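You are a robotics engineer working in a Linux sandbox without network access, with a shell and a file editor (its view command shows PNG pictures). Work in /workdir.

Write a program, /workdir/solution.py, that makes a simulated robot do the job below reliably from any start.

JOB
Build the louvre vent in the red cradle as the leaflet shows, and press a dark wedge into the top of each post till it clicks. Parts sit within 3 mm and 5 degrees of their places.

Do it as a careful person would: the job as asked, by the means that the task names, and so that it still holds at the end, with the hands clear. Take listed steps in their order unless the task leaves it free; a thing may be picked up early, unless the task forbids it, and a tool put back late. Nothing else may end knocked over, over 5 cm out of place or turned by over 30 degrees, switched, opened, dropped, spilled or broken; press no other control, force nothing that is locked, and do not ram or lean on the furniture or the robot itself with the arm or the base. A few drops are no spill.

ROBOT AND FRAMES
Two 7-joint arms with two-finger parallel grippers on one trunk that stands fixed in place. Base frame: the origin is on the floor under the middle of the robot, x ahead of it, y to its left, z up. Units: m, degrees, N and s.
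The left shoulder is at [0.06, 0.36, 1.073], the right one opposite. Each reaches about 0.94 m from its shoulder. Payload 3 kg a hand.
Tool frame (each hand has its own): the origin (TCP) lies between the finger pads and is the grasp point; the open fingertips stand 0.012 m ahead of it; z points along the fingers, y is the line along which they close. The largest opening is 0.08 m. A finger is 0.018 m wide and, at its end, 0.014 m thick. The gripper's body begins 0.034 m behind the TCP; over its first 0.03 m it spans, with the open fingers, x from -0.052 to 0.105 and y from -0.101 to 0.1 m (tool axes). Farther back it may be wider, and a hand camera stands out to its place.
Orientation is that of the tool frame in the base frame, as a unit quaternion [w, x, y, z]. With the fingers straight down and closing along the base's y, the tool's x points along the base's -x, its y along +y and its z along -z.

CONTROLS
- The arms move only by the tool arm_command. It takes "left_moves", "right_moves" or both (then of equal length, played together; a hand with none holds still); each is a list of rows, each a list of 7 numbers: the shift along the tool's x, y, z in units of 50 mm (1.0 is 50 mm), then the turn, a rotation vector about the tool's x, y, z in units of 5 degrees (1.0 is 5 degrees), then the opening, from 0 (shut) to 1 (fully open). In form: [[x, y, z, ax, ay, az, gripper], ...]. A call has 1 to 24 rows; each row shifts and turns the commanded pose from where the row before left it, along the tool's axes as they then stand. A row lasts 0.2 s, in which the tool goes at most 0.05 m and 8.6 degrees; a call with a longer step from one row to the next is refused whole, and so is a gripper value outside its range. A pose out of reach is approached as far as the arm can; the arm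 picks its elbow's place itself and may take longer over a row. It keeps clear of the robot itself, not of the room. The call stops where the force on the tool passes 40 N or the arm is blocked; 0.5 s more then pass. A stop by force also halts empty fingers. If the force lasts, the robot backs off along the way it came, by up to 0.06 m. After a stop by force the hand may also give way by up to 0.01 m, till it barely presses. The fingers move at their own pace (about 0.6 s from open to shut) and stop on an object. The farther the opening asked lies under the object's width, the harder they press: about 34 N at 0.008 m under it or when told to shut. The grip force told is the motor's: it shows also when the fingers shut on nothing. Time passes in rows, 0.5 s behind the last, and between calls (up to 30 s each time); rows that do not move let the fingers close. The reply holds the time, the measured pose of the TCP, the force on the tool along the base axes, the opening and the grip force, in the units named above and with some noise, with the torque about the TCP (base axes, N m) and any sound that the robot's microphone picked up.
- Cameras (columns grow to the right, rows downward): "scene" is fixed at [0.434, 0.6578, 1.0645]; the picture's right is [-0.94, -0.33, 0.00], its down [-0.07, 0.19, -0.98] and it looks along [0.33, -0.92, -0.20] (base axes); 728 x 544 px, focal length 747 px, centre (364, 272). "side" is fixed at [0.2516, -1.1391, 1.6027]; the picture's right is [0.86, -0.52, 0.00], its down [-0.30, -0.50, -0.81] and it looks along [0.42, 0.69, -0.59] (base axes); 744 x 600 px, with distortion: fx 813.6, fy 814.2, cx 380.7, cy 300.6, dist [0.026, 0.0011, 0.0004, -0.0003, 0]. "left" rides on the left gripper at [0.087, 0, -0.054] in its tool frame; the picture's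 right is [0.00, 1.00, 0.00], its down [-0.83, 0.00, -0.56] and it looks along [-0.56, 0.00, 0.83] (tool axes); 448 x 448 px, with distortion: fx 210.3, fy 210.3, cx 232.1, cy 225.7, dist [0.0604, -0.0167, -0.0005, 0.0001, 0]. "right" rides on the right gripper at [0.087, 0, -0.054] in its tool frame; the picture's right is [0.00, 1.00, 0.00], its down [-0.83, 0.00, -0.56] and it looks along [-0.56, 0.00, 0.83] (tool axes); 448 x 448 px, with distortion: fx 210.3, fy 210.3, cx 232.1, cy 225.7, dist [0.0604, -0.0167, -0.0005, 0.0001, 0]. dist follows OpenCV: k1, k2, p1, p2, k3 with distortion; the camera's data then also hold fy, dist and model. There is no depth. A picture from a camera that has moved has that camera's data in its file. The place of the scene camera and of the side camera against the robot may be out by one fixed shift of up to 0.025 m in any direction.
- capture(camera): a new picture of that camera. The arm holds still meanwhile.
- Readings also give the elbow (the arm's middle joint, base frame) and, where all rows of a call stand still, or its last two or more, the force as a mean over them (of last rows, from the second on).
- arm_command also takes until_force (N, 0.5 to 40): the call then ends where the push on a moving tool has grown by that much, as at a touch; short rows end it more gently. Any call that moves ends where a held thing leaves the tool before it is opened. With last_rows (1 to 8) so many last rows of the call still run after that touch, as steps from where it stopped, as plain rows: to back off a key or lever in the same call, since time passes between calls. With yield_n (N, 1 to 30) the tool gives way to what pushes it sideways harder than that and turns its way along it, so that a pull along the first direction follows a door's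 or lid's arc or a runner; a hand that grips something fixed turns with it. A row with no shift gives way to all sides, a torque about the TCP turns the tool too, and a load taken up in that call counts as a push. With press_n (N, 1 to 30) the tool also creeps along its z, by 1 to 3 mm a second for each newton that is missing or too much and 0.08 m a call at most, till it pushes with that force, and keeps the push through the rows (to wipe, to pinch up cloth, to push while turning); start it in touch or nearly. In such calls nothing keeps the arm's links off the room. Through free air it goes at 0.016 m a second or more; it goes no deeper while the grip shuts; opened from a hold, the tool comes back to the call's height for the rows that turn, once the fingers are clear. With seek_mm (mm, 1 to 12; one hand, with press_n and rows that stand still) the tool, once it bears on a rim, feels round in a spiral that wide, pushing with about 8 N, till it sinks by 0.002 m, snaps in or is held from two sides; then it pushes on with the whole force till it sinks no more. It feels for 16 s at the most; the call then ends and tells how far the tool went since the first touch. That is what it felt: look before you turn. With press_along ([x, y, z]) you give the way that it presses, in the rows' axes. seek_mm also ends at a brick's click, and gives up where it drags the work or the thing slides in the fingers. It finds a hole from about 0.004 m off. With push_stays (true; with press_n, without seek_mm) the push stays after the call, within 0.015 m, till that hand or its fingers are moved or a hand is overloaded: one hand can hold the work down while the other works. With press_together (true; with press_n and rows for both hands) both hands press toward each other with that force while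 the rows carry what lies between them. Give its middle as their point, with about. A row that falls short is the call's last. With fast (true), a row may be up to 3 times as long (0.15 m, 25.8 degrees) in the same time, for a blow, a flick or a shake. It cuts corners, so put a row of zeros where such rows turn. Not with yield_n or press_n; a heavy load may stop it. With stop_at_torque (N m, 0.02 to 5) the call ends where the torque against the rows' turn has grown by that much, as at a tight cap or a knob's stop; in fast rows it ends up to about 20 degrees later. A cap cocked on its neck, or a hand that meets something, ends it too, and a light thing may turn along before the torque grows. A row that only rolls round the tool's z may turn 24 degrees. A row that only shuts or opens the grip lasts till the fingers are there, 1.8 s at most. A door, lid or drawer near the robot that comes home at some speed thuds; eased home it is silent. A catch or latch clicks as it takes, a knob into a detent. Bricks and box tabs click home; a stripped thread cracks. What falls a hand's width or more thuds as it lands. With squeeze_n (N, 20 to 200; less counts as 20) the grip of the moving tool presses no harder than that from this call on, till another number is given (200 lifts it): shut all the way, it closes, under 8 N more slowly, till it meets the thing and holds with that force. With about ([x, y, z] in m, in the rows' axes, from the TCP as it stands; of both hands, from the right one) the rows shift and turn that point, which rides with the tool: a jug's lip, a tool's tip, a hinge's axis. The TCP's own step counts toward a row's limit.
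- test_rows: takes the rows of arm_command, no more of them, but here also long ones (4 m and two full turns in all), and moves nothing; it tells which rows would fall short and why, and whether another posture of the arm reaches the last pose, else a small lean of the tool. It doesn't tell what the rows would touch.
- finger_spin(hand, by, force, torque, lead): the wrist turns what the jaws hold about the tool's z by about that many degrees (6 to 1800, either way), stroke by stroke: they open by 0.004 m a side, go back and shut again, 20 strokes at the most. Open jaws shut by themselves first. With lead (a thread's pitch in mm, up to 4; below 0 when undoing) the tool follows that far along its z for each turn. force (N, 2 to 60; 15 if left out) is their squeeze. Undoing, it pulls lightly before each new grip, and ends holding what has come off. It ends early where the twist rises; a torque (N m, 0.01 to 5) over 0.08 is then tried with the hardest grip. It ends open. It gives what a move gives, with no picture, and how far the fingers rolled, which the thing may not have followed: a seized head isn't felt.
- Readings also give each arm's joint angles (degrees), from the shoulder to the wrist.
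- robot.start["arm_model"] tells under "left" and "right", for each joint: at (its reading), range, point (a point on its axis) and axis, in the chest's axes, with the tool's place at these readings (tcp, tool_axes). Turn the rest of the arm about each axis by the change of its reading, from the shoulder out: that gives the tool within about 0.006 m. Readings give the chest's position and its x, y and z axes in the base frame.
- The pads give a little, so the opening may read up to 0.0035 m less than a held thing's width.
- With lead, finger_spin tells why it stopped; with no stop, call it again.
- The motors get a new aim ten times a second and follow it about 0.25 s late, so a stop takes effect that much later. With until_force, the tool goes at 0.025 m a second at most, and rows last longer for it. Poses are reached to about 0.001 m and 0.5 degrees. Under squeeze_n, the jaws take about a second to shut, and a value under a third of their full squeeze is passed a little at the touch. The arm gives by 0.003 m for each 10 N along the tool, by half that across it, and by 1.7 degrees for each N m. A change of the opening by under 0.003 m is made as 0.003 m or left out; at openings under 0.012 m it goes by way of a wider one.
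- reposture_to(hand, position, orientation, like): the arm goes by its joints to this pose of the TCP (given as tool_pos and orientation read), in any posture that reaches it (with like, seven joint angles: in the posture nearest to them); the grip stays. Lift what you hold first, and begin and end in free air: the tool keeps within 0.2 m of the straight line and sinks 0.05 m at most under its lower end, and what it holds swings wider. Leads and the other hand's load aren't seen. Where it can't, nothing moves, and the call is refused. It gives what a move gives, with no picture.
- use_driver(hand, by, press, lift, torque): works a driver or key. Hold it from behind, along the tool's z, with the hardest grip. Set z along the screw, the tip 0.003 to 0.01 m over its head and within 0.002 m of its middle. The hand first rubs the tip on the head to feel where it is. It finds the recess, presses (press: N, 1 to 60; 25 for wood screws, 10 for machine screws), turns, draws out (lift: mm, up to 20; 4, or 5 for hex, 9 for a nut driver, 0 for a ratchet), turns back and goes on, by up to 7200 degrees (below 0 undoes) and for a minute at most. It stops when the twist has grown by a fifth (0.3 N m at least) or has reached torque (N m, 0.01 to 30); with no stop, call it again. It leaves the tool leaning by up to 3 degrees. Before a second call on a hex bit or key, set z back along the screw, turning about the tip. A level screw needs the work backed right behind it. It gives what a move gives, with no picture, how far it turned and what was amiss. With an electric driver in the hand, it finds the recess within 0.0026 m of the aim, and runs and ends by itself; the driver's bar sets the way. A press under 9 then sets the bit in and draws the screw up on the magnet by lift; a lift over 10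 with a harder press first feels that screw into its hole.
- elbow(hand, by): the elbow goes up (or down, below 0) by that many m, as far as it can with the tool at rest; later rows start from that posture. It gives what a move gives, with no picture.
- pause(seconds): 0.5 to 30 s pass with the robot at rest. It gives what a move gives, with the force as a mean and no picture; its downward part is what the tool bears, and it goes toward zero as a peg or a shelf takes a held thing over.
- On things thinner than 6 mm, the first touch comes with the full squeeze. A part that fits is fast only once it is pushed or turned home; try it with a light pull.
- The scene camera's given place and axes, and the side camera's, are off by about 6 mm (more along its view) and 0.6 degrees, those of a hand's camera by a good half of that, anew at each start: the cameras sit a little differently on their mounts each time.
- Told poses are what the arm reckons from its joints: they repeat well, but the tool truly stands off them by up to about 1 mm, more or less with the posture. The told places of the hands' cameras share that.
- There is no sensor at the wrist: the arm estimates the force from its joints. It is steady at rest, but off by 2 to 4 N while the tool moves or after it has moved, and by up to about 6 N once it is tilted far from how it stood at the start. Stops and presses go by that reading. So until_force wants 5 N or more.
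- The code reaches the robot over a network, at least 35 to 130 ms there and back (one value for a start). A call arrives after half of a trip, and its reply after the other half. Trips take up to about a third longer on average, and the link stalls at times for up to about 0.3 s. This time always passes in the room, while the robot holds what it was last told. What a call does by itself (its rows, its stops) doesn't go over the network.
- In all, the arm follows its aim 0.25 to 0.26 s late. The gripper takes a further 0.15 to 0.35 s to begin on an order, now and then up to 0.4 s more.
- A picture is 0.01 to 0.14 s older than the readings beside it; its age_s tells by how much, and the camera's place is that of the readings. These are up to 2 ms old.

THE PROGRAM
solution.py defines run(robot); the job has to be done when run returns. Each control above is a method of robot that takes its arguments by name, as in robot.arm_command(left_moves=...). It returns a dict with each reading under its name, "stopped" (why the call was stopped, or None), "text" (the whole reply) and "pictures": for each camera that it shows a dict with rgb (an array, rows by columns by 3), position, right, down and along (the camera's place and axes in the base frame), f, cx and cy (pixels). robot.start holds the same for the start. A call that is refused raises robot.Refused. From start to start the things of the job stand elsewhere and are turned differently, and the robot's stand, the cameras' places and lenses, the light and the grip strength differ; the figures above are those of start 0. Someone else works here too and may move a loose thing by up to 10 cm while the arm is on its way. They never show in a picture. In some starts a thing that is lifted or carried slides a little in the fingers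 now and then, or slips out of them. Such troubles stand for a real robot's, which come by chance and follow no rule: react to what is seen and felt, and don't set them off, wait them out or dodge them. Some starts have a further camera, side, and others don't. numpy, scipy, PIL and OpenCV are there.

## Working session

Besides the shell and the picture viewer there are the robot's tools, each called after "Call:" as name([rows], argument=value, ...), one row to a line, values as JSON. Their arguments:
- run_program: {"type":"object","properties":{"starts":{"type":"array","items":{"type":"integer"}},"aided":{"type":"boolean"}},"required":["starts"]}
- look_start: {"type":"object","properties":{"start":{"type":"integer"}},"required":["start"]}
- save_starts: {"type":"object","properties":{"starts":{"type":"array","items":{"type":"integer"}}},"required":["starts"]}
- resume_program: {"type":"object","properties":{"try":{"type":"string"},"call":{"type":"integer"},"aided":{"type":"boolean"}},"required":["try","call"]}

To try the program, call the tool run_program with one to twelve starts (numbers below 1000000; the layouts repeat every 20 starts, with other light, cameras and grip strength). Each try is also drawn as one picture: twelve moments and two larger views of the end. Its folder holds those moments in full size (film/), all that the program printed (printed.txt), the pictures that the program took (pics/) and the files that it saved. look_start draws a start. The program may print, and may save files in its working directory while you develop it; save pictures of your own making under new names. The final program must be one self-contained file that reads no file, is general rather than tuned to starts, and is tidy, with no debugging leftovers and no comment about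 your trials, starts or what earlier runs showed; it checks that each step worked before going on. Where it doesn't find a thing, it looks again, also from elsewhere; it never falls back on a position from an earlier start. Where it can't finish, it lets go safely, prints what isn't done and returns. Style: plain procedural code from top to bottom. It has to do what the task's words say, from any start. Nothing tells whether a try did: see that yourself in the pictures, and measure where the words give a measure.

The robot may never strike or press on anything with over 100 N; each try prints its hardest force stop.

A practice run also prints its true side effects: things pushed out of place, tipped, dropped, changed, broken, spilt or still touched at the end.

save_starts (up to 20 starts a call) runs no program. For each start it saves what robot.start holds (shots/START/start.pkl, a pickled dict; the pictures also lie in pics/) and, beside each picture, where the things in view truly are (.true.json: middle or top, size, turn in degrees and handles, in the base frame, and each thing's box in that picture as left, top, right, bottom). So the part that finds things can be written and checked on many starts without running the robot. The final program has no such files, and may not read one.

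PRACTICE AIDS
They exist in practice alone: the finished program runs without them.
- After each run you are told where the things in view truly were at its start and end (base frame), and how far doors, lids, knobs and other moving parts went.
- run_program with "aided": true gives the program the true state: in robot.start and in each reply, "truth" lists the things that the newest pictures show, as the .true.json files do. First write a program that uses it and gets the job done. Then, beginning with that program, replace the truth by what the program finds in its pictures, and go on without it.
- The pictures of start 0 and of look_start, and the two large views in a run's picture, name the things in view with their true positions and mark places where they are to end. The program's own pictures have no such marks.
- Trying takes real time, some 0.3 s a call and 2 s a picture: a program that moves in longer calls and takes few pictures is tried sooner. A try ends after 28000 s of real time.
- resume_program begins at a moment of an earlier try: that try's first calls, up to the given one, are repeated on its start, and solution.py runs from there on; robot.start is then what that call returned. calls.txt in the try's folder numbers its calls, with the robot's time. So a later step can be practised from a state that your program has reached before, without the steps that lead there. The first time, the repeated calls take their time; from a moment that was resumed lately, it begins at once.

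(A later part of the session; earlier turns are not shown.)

```bash
cd /workdir; cat src/3_plan* src/4_move*
```

```text
# ---------------------------------------------------------------- choosing grips and routes

DOWN = np.diag([-1.0, 1, -1, 1])
FULL_STRETCH = 0.712  # from the shoulder to the wrist
SYMMETRY = np.array([at(), at(yaw=180)])
PRECARIOUS = 40  # the cost of standing a part on the bench between two grips
BENCH_SPOTS = [at(x, y) for x in (0.05, 0.09, 0.14, 0.20, 0.26) for y in (0, 0.05, -0.05, 0.1, -0.1)]  # from its edge


def grips(yaw, width, points, leans, cost):
    """Grips as (tool pose in the part's frame, width, cost). A lean below 0 lowers the hand's camera."""
    return [(at(*point) @ at(yaw=yaw + flip) @ DOWN @ frame(turn=(0, lean, 0)), width,
             cost + (point[0] / 0.04) ** 2 + (lean / (20 if lean > 0 else 28)) ** 2)
            for point in points for flip in (0, 180) for lean in leans]


def side_grips(yaw, width, places, leans):
    """Grips across a part, with the fingertips just short of its middle plane."""
    return [(at(z=z, yaw=yaw + flip) @ DOWN @ frame(turn=(0, lean, 0))
             @ at(z=-0.013 - 0.009 * abs(np.tan(np.radians(lean - 90)))),
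             width, 2 * (lean > 0) + ((abs(lean) - 90) / 20) ** 2 + ((z - places[0]) / 0.025) ** 2)
            for z in places for flip in (0, 180) for lean in leans]


def tumbled_grips(name, thickness):
    """Grips on a rail that lies on one of its edges or upside down."""
    on_edge = grips(0, thickness, [(x, 0, 0.018) for x in (-0.05, 0, 0.05)], (-8, 0, 15, 30), 0)
    upturned = grips(0, 0.044, [(x, 0, thickness + 0.001) for x in (-0.04, 0, 0.04)], (40,), 0)
    turns = frame((0, 0, thickness / 2), [(90, 0, 0), (-90, 0, 0)])
    return ([(turn @ pose, *rest) for pose, *rest in on_edge for turn in turns]
            + [(END_OVER_END[name] @ pose, *rest) for pose, *rest in upturned])


LEANS = (-44, -36, -28, -20, -12, 0, 12, 20, 28, 36)
ALONG_RAIL = (-0.06, -0.04, -0.02, 0, 0.02, 0.04, 0.06)

# Grips from above, with which a part can be seated.
GRIPS = {
    'bottom rail': grips(0, 0.044, [(x, 0, 0.026) for x in ALONG_RAIL], (-8, 0), 0)
    + grips(0, 0.044, [(x, 0, 0.029) for x in ALONG_RAIL], (15, 30, 40), 0),
    'top rail': grips(0, 0.044, [(x, 0, 0.018) for x in ALONG_RAIL], (-8, 0), 0)
    + grips(0, 0.044, [(x, 0, 0.021) for x in ALONG_RAIL], (0, 15, 30, 40), 0.5),
    'slat': grips(90, 0.04, [(0, 0, 0.104)], LEANS, 0) + grips(0, 0.006, [(0, 0, 0.105)], LEANS, 0.5),
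    'post': grips(0, 0.044, [(0, 0, 0.094)], LEANS, 0) + grips(0, 0.022, [(0, 0, 0.115)], LEANS, 0.5)
    + grips(90, 0.014, [(0, 0, 0.115)], LEANS, 0.7),
    'wedge': grips(0, 0.02, [(0, 0, 0.032)], LEANS + (44, 52), 0) + grips(90, 0.0066, [(0, 0, 0.032)], LEANS, 25),
}

# Grips on a part that does not stand upright; it is then held upright for the other hand to take.
SIDE_LEANS = (-45, -60, -75, -90, -105, -120, 75, 90, 105, 120, 135)
SIDE_GRIPS = {
    'slat': side_grips(90, 0.04, (0.045, 0.06, 0.025, 0.008), SIDE_LEANS)
    + side_grips(0, 0.006, (0.045, 0.06, 0.025, 0.008), SIDE_LEANS),
    'post': side_grips(0, 0.044, (0.05, 0.03), SIDE_LEANS) + side_grips(90, 0.026, (0.05, 0.03), SIDE_LEANS),
    'wedge': side_grips(0, 0.02, (0.008,), SIDE_LEANS[2:]) + side_grips(90, 0.0045, (0.008,), SIDE_LEANS[2:]),
    'bottom rail': tumbled_grips('bottom rail', 0.026),
    'top rail': tumbled_grips('top rail', 0.02),
}


def posture(hand, tools):
    """With the elbow up: the arm's stretch, the bend of its wrist and the roll of its last joint."""
    z = tools[..., :3, 2]
    line = tools[..., :3, 3] - 0.207 * z - hands[hand]['shoulder']
    forearm = line
    for _ in range(3):
        offset = unit(forearm - z * dot(forearm, z))
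        stretch = norm(line - 0.088 * offset, axis=-1, keepdims=True)
        ahead = unit(line - 0.088 * offset)
        droop = np.arccos(np.clip((stretch ** 2 + 0.0476) / (0.7856 * stretch), -1, 1)) + 0.211
        forearm = ahead * np.cos(droop) - unit((0, 0, 1) - ahead * ahead[..., 2:]) * np.sin(droop)
    roll = np.degrees(np.arctan2(dot(offset, tools[..., :3, 1]), -dot(offset, tools[..., :3, 0])))
    roll = ((-roll if hand == 'left' else roll) + 225) % 360 - 225
    return stretch[..., 0], np.degrees(np.arccos(np.clip(dot(forearm, z), -1, 1)))[..., 0], roll[..., 0]


def strain(hand, tools):
    """The cost of holding the tool in these poses; infinite where the arm can't."""
    stretch, bend, roll = posture(hand, tools)
    cost = (np.maximum(stretch - 0.69, 0) / 0.02) ** 2 + (np.maximum(35 - bend, 0) / 15) ** 2 + 0.3 * (roll / 180) ** 2
    cost += (np.maximum(abs(roll + 45) - 135, 0) / 12) ** 2
    able = (stretch < FULL_STRETCH) & (stretch > 0.3) & (bend > 12) & (bend < 150) & (abs(roll + 45) < 157)
    return np.where(able, cost, np.inf)


def sky(but=()):
    """The height above which a hand and its load pass over everything except the leaflet."""
    return heights(blocks_of(fixed_things([*but, 'leaflet'])))[1].max(initial=bench['top'] + 0.13) + 0.018


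def rate(hand, name, part, choices, around):
    """For a part in this pose: the cost of each grip, and how wide the fingers can open there."""
    tools = part @ np.array([grip[0] for grip in choices])
    rise = max(0, sky([name]) - heights(part @ SHAPES[kind(name)]['blocks'])[0].min())
    cost = np.maximum(strain(hand, tools), strain(hand, at(z=rise) @ tools)) + [grip[2] for grip in choices]
    cost[tools[:, 2, 2] > -0.6] = np.inf
    for pose in [pose for failed, pose in setbacks if failed == hand]:
        cost += 8 * ((norm((tools - pose)[:, :3, 3], axis=1) < 0.015) & (norm(turn_of(inv(pose) @ tools), axis=1) < 10))
    openings = np.zeros(len(tools))
    able = np.nonzero(np.isfinite(cost))[0]
    if len(able):
        spares = np.array([0.011, 0.006, 0.003])
        wide = np.array([choices[i][1] for i in able])[:, None] + 2 * spares
        fingers = np.array([tools[i] @ FINGERS[round(opening * 1000)] for i, row in zip(able, wide) for opening in row])
        tight = crowding(clearance(fingers, around), 0.002).reshape(-1, 3) + 0.002 / spares
        cost[able] += tight.min(1) + crowding(clearance(tools[able, None] @ HAND_BLOCKS, around) - 0.002, 0.005)
        openings[able] = np.minimum(wide[np.arange(len(able)), tight.argmin(1)], 0.08)
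    return cost, openings


def crowding(gap, scale):
    return np.where(gap > 0.0003, scale / np.maximum(gap, 0.0003), np.inf)


def seat_pose(seat, name):
    """A seat is a holder and the number of its hole, or 'bench' and the number of a spot to stand on."""
    holder, number = seat
    if holder == 'bench':
        return at(bench['front'], 0, bench['top']) @ BENCH_SPOTS[number]
    return pose_of(holder) @ SEATS[kind(holder), kind(name)][0][number]


def occupant(seat, name):
    """The part of this one's kind that sits in the seat, if any."""
    for other in family(seat[0]):
        if kind(other) == kind(name) and norm(pose_of(other)[:2, 3] - seat_pose(seat, name)[:2, 3]) < 0.012:
            return other


def free_seats(name):
    holders = [holder for holder in where if (kind(holder), kind(name)) in SEATS and root_of(holder) in FIXTURES]
    seats = [(holder, i) for holder in holders for i in range(len(SEATS[kind(holder), kind(name)][0]))]
    return [seat for seat in seats if occupant(seat, name) is None]


def free_spots(name):
    spots = [('bench', i) for i in range(len(BENCH_SPOTS))]
    bodies = np.array([seat_pose(spot, name) for spot in spots])[:, None] @ SHAPES[kind(name)]['blocks']
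    return [spot for spot, gap in zip(spots, clearance(bodies, blocks_of(fixed_things([name])))) if gap > 0.025][:3]


def self_clear(name, choices):
    """Those grips in which the part stays clear of the hand's body."""
    bodies = np.array([grip[0] for grip in choices])[:, None] @ HAND_BLOCKS
    return [grip for grip, gap in zip(choices, clearance(bodies, SHAPES[kind(name)]['blocks'])) if gap > 0.003]


def ways(name, goal):
    """The seats open to a part, the cost from each on to the goal, and the cost through each by hand and grip."""
    choices, around = self_clear(name, GRIPS[kind(name)]), obstacles([name])
    seats = [goal] + [seat for seat in free_seats(name) if seat != goal] + free_spots(name)
    costs = np.array([[[rate(hand, name, seat_pose(seat, name) @ twin, choices, around)[0] for twin in SYMMETRY]
                       for hand in hands] for seat in seats]).min(2)
    hop = (costs[:, None] + costs[None]).min((2, 3)) + [[PRECARIOUS if seat[0] == 'bench' else 5] for seat in seats]
    togo = np.r_[0, np.full(len(seats) - 1, np.inf)]
    for _ in range(3):
        togo = np.minimum(togo, (hop + togo).min(1))
    return seats, togo, costs + togo[:, None, None]


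def offering(hand, grip):
    """The cost and the pose of the tool that holds a part upright, in a side grip, for the other hand to take."""
    height = sky() + max(0.1, -heights(grip @ WRIST)[0] - 0.05)
    tools = np.array([at(0.63, 0, height, yaw) for yaw in range(0, 360, 15)]) @ grip
    cost = strain(hand, tools) + 3 + 3 * tools[:, :2, 2] @ (-0.34, 0.94 * np.sign(hands[hand]['shoulder'][1]))
    return cost.min(), tools[cost.argmin()]


def surroundings(name):
    """All that the fingers must keep clear of when they take a part."""
    giver = where[name][0]
    if giver not in hands:
        return obstacles([name])
    return np.concatenate([obstacles([name]), hand_blocks(giver), [pose_of(giver) @ WRIST]])


def best_grip(name, goal):
    """The cost of a part's cheapest way to its goal seat, and the hand and the grip that it begins with."""
    choices, around, giver = self_clear(name, GRIPS[kind(name)]), surroundings(name), where[name][0]
    onward, options = ways(name, goal)[2], []
    ends = [np.eye(4)] + [END_OVER_END['slat']] * (kind(name) == 'slat' and giver is None)
    for (h, hand), end in itertools.product(enumerate(hands), ends):
        if hand != giver:
            cost = rate(hand, name, pose_of(name) @ end, choices, around)[0] + onward[:, h].min(0)
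            options += [(total, hand, grip, end) for total, grip in zip(cost, choices)]
        if giver is None:
            sides = SIDE_GRIPS[kind(name)]
            cost = rate(hand, name, pose_of(name) @ end, sides, around)[0]
            cost += 8 + min(onward[:, 1 - h].min(), PRECARIOUS + onward.min())
            options += [(total + offering(hand, grip[0])[0], hand, grip, end) for total, grip in zip(cost, sides)]
    cost, hand, grip, end = min(options, key=itemgetter(0))
    where[name] = giver, where[name][1] @ end
    return cost, hand, grip


def best_seat(name, goal):
    """For a part as it is held: the cost of its cheapest way, and that way's first seat, twin pose and opening."""
    hand, held = where[name]
    seats, togo, _ = ways(name, goal)
    grip, options = (inv(held), hands[hand]['width'], 0), []
    for (seat, onward), twin in itertools.product(zip(seats, togo), SYMMETRY):
        cost, opening = rate(hand, name, seat_pose(seat, name) @ twin, [grip], obstacles())
        options.append((cost[0] + onward, seat, twin, opening[0]))
    return min(options, key=itemgetter(0))


def best_push(name):
    """For a loose part that no grip reaches: a hand, and the poses between which it pushes the part into reach."""
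    part, body, middle, around = pose_of(name), blocks_of([name]), middle_of(name)[:2, 3], obstacles([name])
    floor, yaw = heights(body)[0].min(), np.degrees(np.arctan2(part[1, 2], part[0, 2]))
    tools = np.array([at(*middle, 0, yaw + turn) @ DOWN @ frame(turn=(0, lean, 0))
                      for turn in range(0, 360, 90) for lean in LEANS])
    tools[:, 2, 3] = floor + 0.003 - heights(tools[:, None] @ FINGERS[0])[0].min(1)
    bulk, best = np.concatenate([FINGERS[0], HAND_BLOCKS]), (np.inf, None)
    for heading in range(0, 360, 15):
        steps = frame(np.arange(56)[:, None] * 0.005 * at(yaw=yaw + heading)[:3, 0])
        gaps = clearance(at(z=0.004) @ steps[:, None] @ body, around)
        free = (gaps > min(gaps[0] - 0.0005, 0.002)) & borne(middle + steps[:, :2, 3], floor - 0.006, around)
        cost, count = min((rate(hand, name, steps[i] @ part, SIDE_GRIPS[kind(name)], around)[0].min() + 0.15 * i, i)
                          for i in range(0, max(1, np.cumprod(free).sum()), 3) for hand in hands)
        cost += 20 * np.sin(np.radians(2 * heading)) ** 2
        for hand, tool in itertools.product(hands, tools if count and cost < best[0] else ()):
            behind = np.argmax(clearance(inv(steps[:, None]) @ tool @ FINGERS[0], body) > 0.003)
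            way = steps[:count + 2] @ inv(steps[behind]) @ tool
            total = cost + max(strain(hand, way).max(), strain(hand, at(z=sky() - floor) @ way[0]))
            if total < best[0]:
                total += crowding(clearance(way[:, None] @ bulk, around).min(), 0.01)
                best = min(best, (total, (hand, way[0], way[-1])), key=itemgetter(0))
    return best[1]


# ---------------------------------------------------------------- moving and looking

def note(reply):
    """Take over the readings of a reply."""
    for hand, state in hands.items():
        w, x, y, z = reply[hand + '_orientation']
        pose = frame(reply[hand + '_tool_pos'])
        pose[:3, :3] = Rotation.from_quat([x, y, z, w]).as_matrix()
        where[hand] = None, pose
        state['opening'], state['force'] = reply[hand + '_opening'], np.array(reply[hand + '_wrist_force'])
        state['joints'] = reply[hand + '_joint angles']
    if reply.get('heard'):
        sounds.append(str(reply['heard']))
    for hand, state in hands.items():
        for name in load_of(hand):
            if state['opening'] < max(state['width'] - 0.005, state['width'] / 2):
                lose(name)
                raise Trouble(f'the {kind(name)} has slipped out of the fingers')
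    return reply


def lose(name):
    """Note that a thing is not where it was thought to be; it is likely to lie below there."""
    lost.add(name)
    if kind(name) not in (*FIXTURES, 'slat'):
        end_for_end[name] = 0
    if where[name][0] is not None:
        where[name] = None, at(*middle_of(name)[:2, 3], bench['top'])


def other_than(hand):
    return 'left' if hand == 'right' else 'right'


def load_of(hand):
    return family(hand)[1:]


def follow(robot, hand, poses, pace=0.049, **options):
    """Move the tool through the poses; the reply of the last call."""
    rows, last = [], pose_of(hand)
    for pose in poses:
        shift, turn = (inv(last) @ pose)[:3, 3], turn_of(inv(last) @ pose)
        count = int(max(norm(shift) / pace, norm(turn) / 8.5)) + 1
        for i in range(count):
            step = shift @ frame(turn=turn * i / count)[:3, :3]
            rows.append(np.r_[step / count / 0.05, turn / count / 5, hands[hand]['aperture'] / 0.08].tolist())
        last = pose
    for first in range(0, len(rows), 24):
        reply = note(robot.arm_command(**{hand + '_moves': rows[first:first + 24]}, **options))
        if reply['stopped']:
            break
    return reply


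def miss(pose, goal):
    """The distance and the angle between two poses."""
    return norm(pose[:3, 3] - goal[:3, 3]), norm(turn_of(inv(pose) @ goal))


def move(robot, hand, poses, **options):
    """Move through free air to the last of the poses, and check the arrival."""
    for _ in range(2):
        stopped = follow(robot, hand, poses, **options)['stopped']
        if stopped:
            setbacks.append((hand, poses[-1]))
            lost.update({'cradle', 'rack'} & set(where))
            raise Trouble(f'the {hand} hand was stopped: {stopped}')
        distance, angle = miss(pose_of(hand), poses[-1])
        if distance < 0.005 and angle < 2:
            return
        poses = poses[-1:]
    setbacks.append((hand, poses[-1]))
    raise Trouble(f'the {hand} arm fell short')


def creep(robot, hand, poses, force=7):
    """Move slowly through the poses until something is touched; whether it was."""
    for rest in (poses, poses[-1:], poses[-1:]):
        if follow(robot, hand, rest, pace=0.004, until_force=force)['stopped']:
            return True
        if miss(pose_of(hand), poses[-1])[0] < 0.004:
            break
    return False


def set_fingers(robot, hand, aperture):
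    hands[hand]['aperture'] = min(aperture, 0.08)
    return note(robot.arm_command(**{hand + '_moves': [[0, 0, 0, 0, 0, 0, hands[hand]['aperture'] / 0.08]]}))


def bulk_of(hand):
    """The blocks of a hand and its load, in the tool frame."""
    return inv(pose_of(hand)) @ np.concatenate([hand_blocks(hand), blocks_of(load_of(hand))])


def raised(hand, pose, height):
    """The pose lifted until the hand and its load are above the height."""
    return at(z=max(0, height - heights(pose @ bulk_of(hand))[0].min())) @ pose


def swing_and_yaw(pose):
    swing = aimed((0, 0, 0), -pose[:3, 2])
    level = inv(swing) @ pose @ DOWN
    return turn_of(swing), np.degrees(np.arctan2(level[1, 0], level[0, 0]))


def travel(robot, hand, goal, height=0.0):
    """Go up, over everything and down to the goal, turning the way that the last joint allows."""
    start, height = pose_of(hand), max(height, sky())
    (swing, yaw), (last_swing, last_yaw) = swing_and_yaw(start), swing_and_yaw(goal)
    first, last = raised(hand, start, height), raised(hand, goal, height)
    ways = []
    for turn in (last_yaw - yaw + 180) % 360 - 180 + np.array([0, 360, -360]):
        count = int(max(miss(first, last)[0] / 0.046, np.hypot(turn, norm(last_swing - swing)) / 8)) + 2
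        share = np.linspace(0, 1, count)[:, None]
        way = frame(first[:3, 3] + share * (last - first)[:3, 3], swing + share * (last_swing - swing))
        way = way @ frame(turn=(yaw + share * turn) * (0, 0, 1)) @ DOWN
        ways.append((abs(np.diff(posture(hand, way)[2])).max() > 120, count, way))
    way = [raised(hand, pose, height) for pose in min(ways, key=itemgetter(0, 1))[2]]
    leaflet, bulk = blocks_of(name for name in where if name == 'leaflet'), bulk_of(hand)
    for pose in way[1:-1]:
        while posture(hand, pose)[0] > FULL_STRETCH or clearance(pose @ bulk[None], leaflet)[0] < 0.02:
            pose[:2, 3] += 0.005 * unit(hands[hand]['shoulder'][:2] - pose[:2, 3])
    ends = [pose for pose, end in ((way[0], start),) if miss(pose, end)[0] > 0.002]
    move(robot, hand, ends + way[1:] + [goal] * int(miss(way[-1], goal)[0] > 0.002))


def park(robot, hand):
    """Take a hand out of the other's way, and unwind its shoulder if that has turned far."""
    state = hands[hand]
    rest = at(0.47, state['shoulder'][1] * 1.25, 1.08) @ DOWN
    if miss(pose_of(hand), rest)[0] > 0.03:
        travel(robot, hand, rest)
    if max(abs(state['joints'][0]), abs(state['joints'][2])) > 45:
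        unwind(robot, hand, rest)


def unwind(robot, hand, pose):
    """Go to a pose in free air by the joints, in a posture like that at the start."""
    x, y, z, w = Rotation.from_matrix(pose[:3, :3]).as_quat()
    try:
        note(robot.reposture_to(hand=hand, position=pose[:3, 3].tolist(), orientation=[w, x, y, z],
                                like=hands[hand]['home']))
    except robot.Refused:
        note(robot.elbow(hand=hand, by=0.2))


def back_off(robot):
    """Lift both hands clear of everything; an arm whose shoulder or wrist has turned over is unwound at the side."""
    for hand, state in hands.items():
        overturned = abs(state['joints'][0]) > 100 or state['joints'][1] < -45 or abs(state['joints'][4]) > 158
        clear = raised(hand, pose_of(hand), sky())
        if miss(pose_of(hand), clear)[0] > 0.002:
            follow(robot, hand, [clear], pace=0.02)
        if overturned:
            aside = at(0.47, state['shoulder'][1] * 1.25, 1.1) @ DOWN
            follow(robot, hand, [raised(hand, at(*aside[:2, 3] - clear[:2, 3]) @ clear, sky() + 0.06)])
            unwind(robot, hand, aside)
        else:
            note(robot.elbow(hand=hand, by=0.2))


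def look(robot, hand):
    return develop(robot.capture(camera=hand)['pictures'][hand], hand)
```

```bash
cd /workdir; cat src/5_track*
```

```text
# ---------------------------------------------------------------- keeping track of things

PLAIN, SURE, DOUBTFUL, ABSENT = 0.75, 0.62, 0.45, 0.3  # merits of a fit
SEAT_BONUS = {'slat': 0.15, 'post': 0.15, 'wedge': 0.28}  # a fit in a seat is less likely to be chance
LOOKOUTS = [('right', at(0.66, -0.30, 1.12)), ('left', at(0.66, 0.20, 1.12)), ('right', at(0.70, -0.05, 1.06)),
            ('left', at(0.68, 0.42, 1.06)), ('right', at(0.70, -0.50, 1.06)), ('left', at(0.66, 0.05, 1.06, -70)),
            ('right', at(0.66, -0.15, 1.06, 70)), ('left', at(0.56, 0.15, 1.04)), ('right', at(0.56, -0.25, 1.04))]


def track(view, name, anywhere=False):
    """Update a thing that rests on the bench, with all it holds; it may have been shifted. Tell the merit."""
    start = where[name]
    if name in FIXTURES:
        where[name] = None, at(*start[1][:2, 3], bench['top'], turn_of(start[1])[2])
        worth = best_fit(view, name, middle_of(name), [(0.003, 0.003, 0.001, 0.3, 0.3, 1),
                                                       (0.012, 0.012, 0.001, 0.3, 0.3, 5)])
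    elif kind(name) in RESTS:
        worth = fit_loose(view, name, view)
    else:
        worth = best_fit(view, name, middle_of(name), [(0.003, 0.003, 0.003, 2, 2, 2), (0.01, 0.01, 0.008, 6, 6, 6)])
    if worth < SURE or anywhere:
        found, pose = discover(view, name, (start[1], 0.16, 60))
        if found > worth + 0.05:
            worth, where[name] = found, (None, pose)
    if worth < DOUBTFUL:
        where[name] = start
    elif name in FIXTURES:
        bench['top'] += 0.3 * (pose_of(name)[2, 3] - bench['top'])
    return worth


def track_seated(view, name):
    """Update a part that sits in a holder, where it has a little play and may lean."""
    holder, pose = where[name]
    poses = [seat @ twin for seat in SEATS[kind(holder), kind(name)][0] for twin in SYMMETRY]
    where[name] = holder, min(poses, key=lambda seat: norm(seat - pose))
    if 'rail' not in name:
        spreads = [(0.0003, 0.0003, 0.001, 0.7, 0.7, 0.7), (0.001, 0.001, 0.005, 3, 3, 2)]
    elif len(family(name)) > 1:
        spreads = [(0.0006, 0.0005, 0.0005, 0.3, 0.2, 0.2)]
    else:
        spreads = [(0.0006, 0.0005, 0.0005, 0.3, 0.2, 0.2), (0.002, 0.002, 0.004, 3, 2, 1)]
    return best_fit(view, name, pose_of(name), spreads)


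def track_held(view, name):
    """Update a part in the fingers, where it can slide along the pads, mostly downward, and turn on them."""
    pivot, aside = pose_of(where[name][0]), 0.0012 if kind(name) == 'wedge' else 0.005
    twist = 6 if kind(name) == 'slat' else 0.5
    upward = pose_of(name)[:3, 2] @ pivot[:3, :3]
    pivot = pivot @ frame(turn=(0, np.degrees(np.arctan2(upward[0], upward[2])), 0))
    return best_fit(view, name, pivot, [(0.0004, 0.0004, 0.0004, 0.3, 0.6, 0.5), (0.0006, 0.0004, 0.006, 0.3, 0.6, 0.5),
                                        (0.0006, 0.0004, 0.002, 0.3, 3, twist), (aside, 0.0006, 0.006, 0.5, 8, 1)])


def which_end_up(view, name):
    """Weigh up where a stray part's top is: by a post's split tenon, a wedge's thick end or a rail's slots."""
    holder, pose = where[name]
    if holder not in (None, *hands) or end_for_end.get(name, 1) > 0.4:
        end_for_end.pop(name, None)
        return
    marks, middle, shares = SHAPES[kind(name)]['marks'], END_OVER_END[kind(name)][2, 3] / 2, []
    telling = abs(marks[:, 2] - middle) > middle * (0.85 if kind(name) == 'post' else 0.99)
    if 'rail' in name:
        face_on = abs(line_of_sight(view, name)[:3, 2] @ pose_of(name)[:3, 2]) > 0.5
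        telling = (abs(marks[:, :2]) < (0.13, 0.02)).all(1) & face_on
    for turn in (np.eye(4), END_OVER_END[kind(name)]):
        where[name] = holder, pose @ turn
        settle(view, name, middle_of(name), (0.002, 0.002, 0.002, 1, 6 if kind(name) == 'wedge' else 2, 1))
        model = model_of([name])
        model.update(marks=model['marks'][telling], runs=model['runs'][telling])
        share, length, _ = edge_support(view, model, np.eye(4))
        shares.append(share + 4 / (length + 10))  # edges out of sight speak neither for nor against
    evidence = end_for_end[name] + shares[0] - shares[1]
    end_for_end[name] = abs(evidence)
    if evidence >= 0:
        where[name] = holder, pose


def observe(robot, hand, name=None, anywhere=False):
    """Look from where the hand is; update the hand's load, and the named thing with its holders."""
    view = look(robot, hand)
    for part in load_of(hand):
        if track_held(view, part) < ABSENT:
            follow(robot, hand, [pose_of(hand)])
    chain = [name] if name in where else []
    while chain and where[chain[0]][0] not in (None, *hands):
        chain.insert(0, where[chain[0]][0])
    for thing in chain:
        if where[thing][0] in hands:
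            best_fit(view, thing, middle_of(thing), [(0.003, 0.003, 0.003, 1, 1, 1), (0.008, 0.008, 0.008, 5, 5, 5)])
            continue
        if where[thing][0] is None:
            gone = sight(view, thing) > 0.1 and track(view, thing, anywhere) < DOUBTFUL
        else:
            gone = track_seated(view, thing) < ABSENT and len(family(thing)) == 1 and sight(view, thing) > 0.3
        if gone:
            lose(thing)
            raise Trouble(f'the {kind(thing)} is not where it was')
    for part in load_of(hand) + chain[-1:]:
        which_end_up(view, part)
    return view


def view_from(robot, hand, pose):
    park(robot, other_than(hand))
    if not load_of(hand):
        hands[hand]['aperture'] = 0.08
    travel(robot, hand, pose @ DOWN)
    view = observe(robot, hand)
    for name in ('cradle', 'rack'):
        if name in where and name not in lost and sight(view, name) > 0.5:
            track(view, name)
    return view


def overlook(point, side=0):
    """A hand and a pose from which it looks down on a point, or slantwise from one side."""
    y = np.clip(point[1] + 0.13 * side, -0.6, 0.6)
    return 'left' if y > 0 else 'right', at(np.clip(point[0] - 0.04, 0.5, 0.74), y, sky() + 0.06, -25 * side)


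def locate(view, name, near):
    """How well the picture shows the thing where it fits best, loose or in a seat; and that place."""
    start = where[name]
    worth, pose = discover(view, name, near)
    where[name] = None, pose
    options = [(worth * min(1, 0.4 + sight(view, name)), where[name])]
    for seat in free_seats(name):
        put(name, seat[0], seat_pose(seat, name))
        if merit(view, name) > ABSENT / 2 and kind(name) in RESTS:
            options.append((track_seated(view, name) + SEAT_BONUS[kind(name)], where[name]))
    where[name] = start
    return max(options, key=itemgetter(0))


def confirm(robot, name, first, near):
    """Look at a find from a second place, and tell its merit; a small loose part has to fit both pictures."""
    places = [overlook(middle_of(name)[:2, 3], side) for side in (0, 1, -1)]
    apart = [min(0.08, miss(pose @ DOWN @ hands[hand]['eye'], first['camera'])[0]) for hand, pose in places]
    second = view_from(robot, *places[np.argmax(apart)])
    if where[name][0] is not None:
        return track_seated(second, name) + SEAT_BONUS[kind(name)]
    if kind(name) not in RESTS:
        worth, where[name] = locate(second, name, near)
        return worth
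    fit_loose(second, name, first)
    settle(first, name, line_of_sight(second, name), (0.0005, 0.0005, 0.002, 1, 1, 0.5))
    views = first, second
    return 0.1 + np.average([merit(view, name) for view in views], weights=[0.01 + sight(view, name) for view in views])


def find(robot, name, views=(), near=None):
    """Look for a thing in these views, then from place after place."""
    start = where[name]
    lookouts = [] if views else [overlook(pose_of(name)[:2, 3], side) for side in (0, 1, -1)]
    lookouts += LOOKOUTS[len(views):]
    while views or lookouts:
        views = views or [view_from(robot, *lookouts.pop(0))]
        worth, where[name], view = max(((*locate(view, name, near), view) for view in views), key=itemgetter(0))
        if worth > DOUBTFUL and (worth < PLAIN or kind(name) in RESTS and where[name][0] is None):
            worth = confirm(robot, name, view, near)
        if worth > SURE:
            lost.discard(name)
            return
        where[name], views = start, ()
    raise Trouble(f'the {kind(name)} is not to be found')


def survey(robot):
    """Calibrate both cameras and find the things of the job."""
    views = []
    for hand, pose in LOOKOUTS[:2]:
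        for nudge in (at(), at(x=-0.06, z=-0.05), at(x=-0.1, z=-0.1), at(x=0.04, z=-0.1)):
            travel(robot, hand, nudge @ pose @ DOWN)
            view = look(robot, hand)
            if calibrate(view):
                views.append(view)
                break
        else:
            raise Trouble(f"the {hand} hand's camera does not show its fingers")
    bench['front'] = max(front_edge(view) for view in views)
    where['leaflet'] = None, at(x=1, yaw=-90)
    worth, pose = max((discover(view, 'leaflet', (pose_of('leaflet'), 1, 45)) for view in views), key=itemgetter(0))
    where['leaflet'] = None, pose
    if worth < DOUBTFUL:
        del where['leaflet']
    for name in ('cradle', 'rack', 'top rail', 'bottom rail'):
        where[name] = None, np.eye(4)
        lost.add(name)
        for part in ('slat', 'wedge') * (name == 'rack'):
            where.update({f'{part} {i + 1}': ('rack', seat) for i, seat in enumerate(SEATS['rack', part][0])})
        find(robot, name, views)
    bench.update(top=(pose_of('cradle')[2, 3] + pose_of('rack')[2, 3]) / 2, doubt=0.001)
    for rail in pose_of('bottom rail'), pose_of('top rail'):
        origins.append(at(*rail[:2, 3], bench['top'], turn_of(rail)[2]))
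    view = view_from(robot, *overlook(pose_of('rack')[:2, 3]))
    where.update({f'post {i + 1}': ('rack', seat) for i, seat in enumerate(SEATS['rack', 'post'][0])})
    for name in family('rack')[1:]:
        if sight(view, name) > 0.3 and track_seated(view, name) < ABSENT:
            lose(name)
    for name in sorted(lost):
        find(robot, name, [view, *views])
```

```bash
cd /workdir; cat src/6_job*
```

```text
# ---------------------------------------------------------------- picking up and seating

# Where a wedge is tried: along the pads, where the camera judges its place least well, and across them.
PECKS = sorted(itertools.product((0, 0.0016, -0.0016, 0.0032, -0.0032), (0, 0.0013, -0.0013)),
               key=lambda place: abs(place[0]) + 1.6 * abs(place[1]))


def pick(robot, name, hand, grip):
    """Take a part with this grip, unless it turns out to lie so differently that a new plan is due."""
    giver = where[name][0] if where[name][0] in hands else None
    height, expected = max(sky(), heights(blocks_of([name]))[1].max() + 0.02), pose_of(name)
    if not giver:
        park(robot, other_than(hand))
    hands[hand]['aperture'] = rate(hand, name, expected, [grip], surroundings(name))[1][0]
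    travel(robot, hand, raised(hand, expected @ grip[0], height), height)
    for first in (True, False):
        observe(robot, hand, name, anywhere=first)
        distance, angle = miss(pose_of(name), expected)
        if distance > 0.02 or angle > 15:
            return
        goal = pose_of(name) @ grip[0]
        hover = raised(hand, goal, heights(blocks_of([name]))[1].max() + 0.015)
        if pose_of(hand)[2, 3] - hover[2, 3] < 0.035:
            break
        move(robot, hand, [at(z=0.03) @ hover, hover])
    if clearance(goal @ bulk_of(hand)[None], surroundings(name))[0] < -0.001:
        setbacks.append((hand, goal))
        return
    up = unit((0, 0, 1) - goal[:3, 1] * goal[2, 1])  # along the pads, so that they pass a tilted part
    move(robot, hand, [frame(0.03 * up) @ goal])
    dip = 0.009 if grip[0][2, 2] > -0.6 and 'rail' not in name else 0
    if creep(robot, hand, [frame(0.022 * up) @ goal, frame(-dip * up) @ goal], 8) and dip:
        move(robot, hand, [at(z=0.0005) @ pose_of(hand)])
    high, opening = (pose_of(hand) - goal)[:3, 3] @ up, hands[hand]['aperture']
    if high < 0.005:
        set_fingers(robot, hand, 0)
    if abs(hands[hand]['opening'] - grip[1]) > 0.003:
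        set_fingers(robot, hand, opening)
        move(robot, hand, [frame(0.04 * up) @ pose_of(hand)], pace=0.02)
        setbacks.append((hand, goal))
        if where[name][0] is None:
            lose(name)
        raise Trouble(f'the fingers did not get hold of the {kind(name)}')
    goal = frame(high * (dip > 0) * up) @ goal
    where[name] = hand, inv(goal) @ pose_of(name)
    hands[hand]['width'] = grip[1]
    if giver:
        set_fingers(robot, giver, hands[giver]['width'] + 0.02)
        move(robot, giver, [pose_of(giver) @ at(z=-0.14)])
    else:
        move(robot, hand, [at(z=0.01) @ goal, at(z=0.03) @ goal], pace=0.02)


def hold_out(robot, name):
    """Hold a part upright from the side, where the other hand can best take it."""
    hand, held = where[name]
    cost, tool = offering(hand, inv(held))
    if np.isfinite(cost):
        park(robot, other_than(hand))
        if miss(pose_of(hand), tool)[1] > 20:  # by way of straight down, so that the wrist bends to the right side
            travel(robot, hand, raised(hand, at(*tool[:3, 3], swing_and_yaw(tool)[1]) @ DOWN, sky()))
        travel(robot, hand, tool)
        observe(robot, hand)


def set_down(robot, name):
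    """Lay a held part on the bench where there is room; it has to be looked for afterwards."""
    (hand, held), tool = where[name], DOWN
    if 'rail' in name:  # level along its length; if it is on edge, tilted so that it tips onto its underside
        lean = np.degrees(np.arctan(held[2, 0] / held[0, 0]))
        tool = DOWN @ frame(turn=(-36 * round(held[1, 2]), 0, 0)) @ frame(turn=(0, lean, 0))
    bulk, middle = bulk_of(hand), tool @ inv(pose_of(hand)) @ middle_of(name)
    tool = at(*-middle[:2, 3], -heights(tool @ bulk)[0].min()) @ tool
    spots = [seat_pose(('bench', i), name) for i in range(len(BENCH_SPOTS))] + origins
    tools = np.array([spot @ at(yaw=yaw) @ tool for spot in spots for yaw in (0, 180, 90, 270)])
    room = np.minimum(clearance(tools[:, None] @ bulk, blocks_of(fixed_things())), 0.04)
    goal = tools[np.argmax(room - 0.002 * strain(hand, tools))]
    park(robot, other_than(hand))
    travel(robot, hand, at(z=0.05) @ goal)
    creep(robot, hand, [at(z=-0.01) @ goal])
    lose(name)
    set_fingers(robot, hand, hands[hand]['width'] + 0.02)
    move(robot, hand, [pose_of(hand) @ at(z=-0.03), raised(hand, pose_of(hand) @ at(z=-0.04), sky())], pace=0.025)


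def push(robot, name, hand, first, last):
    """Push a loose part along, with the fingertips just above what it lies on."""
    park(robot, other_than(hand))
    hands[hand]['aperture'] = 0
    travel(robot, hand, raised(hand, first, heights(blocks_of([name]))[1].max() + 0.015))
    touched = creep(robot, hand, [at(z=-0.006) @ first])
    level = at(z=(pose_of(hand) - first)[2, 3] + 0.0015 if touched else 0)
    creep(robot, hand, [level @ first, level @ last], 10)
    put(name, None, at(*(pose_of(hand) - first)[:2, 3]) @ pose_of(name))
    lose(name)
    move(robot, hand, [at(*0.005 * unit((first - last)[:2, 3]), 0.03) @ pose_of(hand)], pace=0.015)


def viewpoint(hand, tool):
    """A pose near the tool's goal from which the hand's camera sees both ends of the cradle past a held rail."""
    eye, bulk, around, cradle = hands[hand]['eye'], bulk_of(hand), obstacles(), pose_of('cradle')
    marks = SHAPES['cradle']['marks']
    ends = moved(cradle, np.concatenate([marks[marks[:, 0] > 0.12], marks[marks[:, 0] < -0.12]]))
    best = -np.inf, tool
    for yaw, x, y, z in itertools.product((0, 90, -90), (-0.04, 0, 0.04, 0.08), (0, -0.14, 0.14), (0, 0.05)):
        pose = cradle @ at(yaw=yaw) @ inv(cradle) @ tool
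        pose = raised(hand, frame((pose @ (x, y, 0, 0))[:3] * (1, 1, 0)) @ pose, sky() + z)
        local = moved(inv(pose @ eye), ends)
        seen = abs(local[:, :2]).max(1) < 0.92 * local[:, 2]
        seen &= ~hidden((pose @ eye)[:3, 3], ends, np.concatenate([pose @ bulk, around]))
        shares = [end.mean() for end in np.array_split(seen, 2)]
        worth = min(shares) + sum(shares) / 4 - abs(y) - 2 * z - abs(x) - 0.05 * strain(hand, pose)
        if worth > best[0] and clearance(pose @ bulk[None], around)[0] > 0.012:
            best = worth, pose
    return best[1]


def feel(robot, hand):
    """Feel round for the hole with the part bearing on its rim."""
    down = (-pose_of(hand)[2, :3]).tolist()
    return note(robot.arm_command(**{hand + '_moves': [[0] * 7] * 5}, press_n=10, seek_mm=3, press_along=down))


def peck(robot, hand, goal, depth):
    """Try a wedge at place after place, since feeling round would turn it in the fingers; whether it went in."""
    across = goal[:3, 1]
    for forth, aside in PECKS:
        aim = frame(forth * np.cross(across, (0, 0, 1)) + aside * across) @ goal
        rise = max(0.001, depth + 0.008 - (pose_of(hand) - goal)[2, 3])
        creep(robot, hand, [at(z=rise) @ pose_of(hand), at(z=depth + 0.008) @ aim, at(z=0.004) @ aim], 6)
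        if (pose_of(hand) - goal)[2, 3] < 0.007:
            return True
    return False


def clicked_since(count):
    return any('snap' in sound or 'click' in sound for sound in sounds[count:])


def press_home(robot, hand, since):
    """Press straight down, harder each time, till there is a click."""
    floor = at(z=-0.02) @ pose_of(hand)
    for force in (20, 28, 36):
        if not clicked_since(since):
            follow(robot, hand, [floor], pace=0.002, until_force=force)


def insert(robot, name, seat, twin, final):
    """Set the held part into a seat and keep hold of it. False if so much has changed that a new plan is due."""
    (hand, held), holder, expected = where[name], seat[0], seat_pose(seat, name)
    depth = 0 if holder == 'bench' else SEATS[kind(holder), kind(name)][1]

    def tool(lift):
        return at(z=lift) @ seat_pose(seat, name) @ twin @ inv(where[name][1])

    def changed():
        distance, angle = miss(inv(where[name][1]), inv(held))
        return miss(seat_pose(seat, name), expected)[0] > 0.02 or distance > 0.006 or angle > 6

    park(robot, other_than(hand))
    travel(robot, hand, viewpoint(hand, tool(0)) if 'rail' in name else raised(hand, tool(0), sky()))
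    observe(robot, hand, holder, anywhere=True)
    if changed():
        return False
    if 'rail' in name:
        travel(robot, hand, tool(depth + 0.022))
    elif pose_of(hand)[2, 3] > tool(depth + 0.04)[2, 3]:
        move(robot, hand, [at(z=pose_of(hand)[2, 3] - tool(0)[2, 3] - 0.005) @ tool(0), tool(depth + 0.022)])
    for _ in range(3):
        observe(robot, hand, holder)
        if changed():
            return False
        if kind(name) == 'wedge' and depth:
            since, entered = len(sounds), peck(robot, hand, tool(0), depth)
            if entered and final:
                press_home(robot, hand, since)
            if entered and clicked_since(since):
                clicked.add(name)
            if name in clicked or entered and not final:
                return True
        else:
            creep(robot, hand, [tool(depth + 0.012), tool(-0.003)])
            if (pose_of(hand) - tool(0))[2, 3] > 0.004 and depth:
                feel(robot, hand)
            observe(robot, hand)
            high = (pose_of(name) - seat_pose(seat, name))[2, 3]
            if high < 0.004 and miss(pose_of(name), seat_pose(seat, name) @ twin)[0] < 0.008:
                return True
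        rise = np.clip((tool(depth + 0.022) - pose_of(hand))[2, 3], 0.02, 0.06)
        move(robot, hand, [at(z=rise) @ pose_of(hand)], pace=0.02)
    setbacks.append((hand, tool(0)))
    misfits.append(name)
    if misfits.count(name) % 2 == 0:
        set_down(robot, name)
    raise Trouble(f'the {kind(name)} does not go into its seat')


def release(robot, name, seat, twin, opening):
    hand = where[name][0]
    put(name, None if seat[0] == 'bench' else seat[0], seat_pose(seat, name) @ twin)
    set_fingers(robot, hand, opening)
    move(robot, hand, [at(z=0.035) @ pose_of(hand)], pace=0.025)
    observe(robot, hand, name)


def is_in(name, seat):
    """Whether a part, as last seen, is well within its tolerance of the seat."""
    if where[name][0] != seat[0]:
        return False
    middle = frame(SHAPES[kind(name)]['marks'].mean(0))
    distance, angle = min((miss(middle_of(name), seat_pose(seat, name) @ twin @ middle) for twin in SYMMETRY),
                          key=itemgetter(1))
    if kind(name) == 'wedge':
        return distance < 0.012
    return distance < 0.0028 and angle < (1.5 if 'rail' in name else 4.5)


def sits(name, seat):
    return is_in(name, seat) and (kind(name) != 'wedge' or name in clicked)


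def room_for(name, goal):
    """A racked post that keeps the hands from a loose part, and a spot on the bench where it would not."""
    for post in [other for other in family('rack') if kind(other) == 'post']:
        place = where[post]
        for spot in free_spots(post):
            put(post, None, seat_pose(spot, post))
            helps = np.isfinite(best_grip(name, goal)[0])
            where[post] = place
            if helps:
                return post, spot


def advance(robot, name, goal):
    """Do the next thing that brings a part nearer to its goal seat."""
    if where[name][0] in hands:
        cost, seat, twin, opening = best_seat(name, goal)
        if np.isfinite(cost):
            if insert(robot, name, seat, twin, seat == goal):
                release(robot, name, seat, twin, opening)
            return
        if 'rail' in name and abs(where[name][1][1, 2]) > 0.5:
            return set_down(robot, name)
        if inv(where[name][1])[2, 2] > -0.6:
            hold_out(robot, name)
    cost, hand, grip = best_grip(name, goal)
    if np.isfinite(cost):
        return pick(robot, name, hand, grip)
    if where[name][0] in hands:
        set_down(robot, name)
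    elif where[name][0] is None and (plan := best_push(name)):
        return push(robot, name, *plan)
    elif detour := goal[0] != 'bench' and room_for(name, goal):
        for _ in range(5):
            if where[detour[0]][0] is not None:
                advance(robot, *detour)
        return
    if where[name][0] is None:
        lose(name)
    raise Trouble(f'no arm can bring the {kind(name)} to its seat')


# ---------------------------------------------------------------- the job

STEPS = [('cradle', 'bottom rail'), ('bottom rail', 'slat'), ('bottom rail', 'post'),
         ('bottom rail', 'top rail'), ('top rail', 'wedge')]


def unfilled(holder, part):
    """The holder's seats for this kind of part that are not yet filled, and the parts that are left for them."""
    seats = [(holder, i) for i in range(len(SEATS[holder, part][0]))]
    parts = [name for name in where if kind(name) == part]
    return ([seat for seat in seats if not any(sits(name, seat) for name in parts)],
            [name for name in parts if not any(sits(name, seat) for seat in seats)])


def next_task(goals, parts):
    """The part and the seat to work on: the seat that is hardest to reach, and a loose part before a racked one."""
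    return max(min((best_grip(name, goal)[0] - 30 * (where[name][0] is None), name, goal) for name in parts)
               for goal in goals)[1:]


def fill(robot, holder, part):
    """Fill all the holder's seats for this kind of part, hop by hop, and see that each part sits."""
    task, troubles, shaken = None, 0, False
    for _ in range(80):
        try:
            if shaken:
                shaken = False
                back_off(robot)
            for name in load_of('left') + load_of('right'):
                if name != task[0]:
                    set_down(robot, name)
            for thing in sorted(lost, key=lambda thing: thing not in FIXTURES):
                find(robot, thing, near=(pose_of(thing), 0.4, 85 if thing in FIXTURES else 180))
            goals, parts = unfilled(holder, part)
            if not goals:
                return
            if task is None or task[0] in clicked or task[1] not in goals:
                task = next_task(goals, parts)
            advance(robot, *task)
        except (Trouble, robot.Refused) as trouble:
            print(trouble)
            troubles, shaken = troubles + 1, True
            if not any(load_of(hand) for hand in hands):
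                task = None
            if troubles > 10:
                break
    raise Trouble(f'the {part} does not come to sit')


def run(robot):
    start = robot.start
    for hand in ('left', 'right'):
        chest = np.array(start['chest position']) + np.array(start['arm_model'][hand]['point'][1]) @ start['chest axes']
        hands[hand] = {'shoulder': chest, 'aperture': 0.08, 'mount': np.eye(4), 'green': np.zeros(3),
                       'home': list(start[hand + '_joint angles'])}
    note(start)
    steps = list(STEPS)
    try:
        survey(robot)
        while steps:
            fill(robot, *steps[0])
            del steps[0]
        print('The vent is built.')
    except (Trouble, robot.Refused) as trouble:
        print(f'Not done, because {trouble}:', ', '.join(f'{part} on {holder}' for holder, part in steps))
    for hand in sorted(hands, key=load_of, reverse=True):
        try:
            for name in load_of(hand):
                set_down(robot, name)
            park(robot, hand)
        except (Trouble, robot.Refused) as trouble:
            print(trouble)
```

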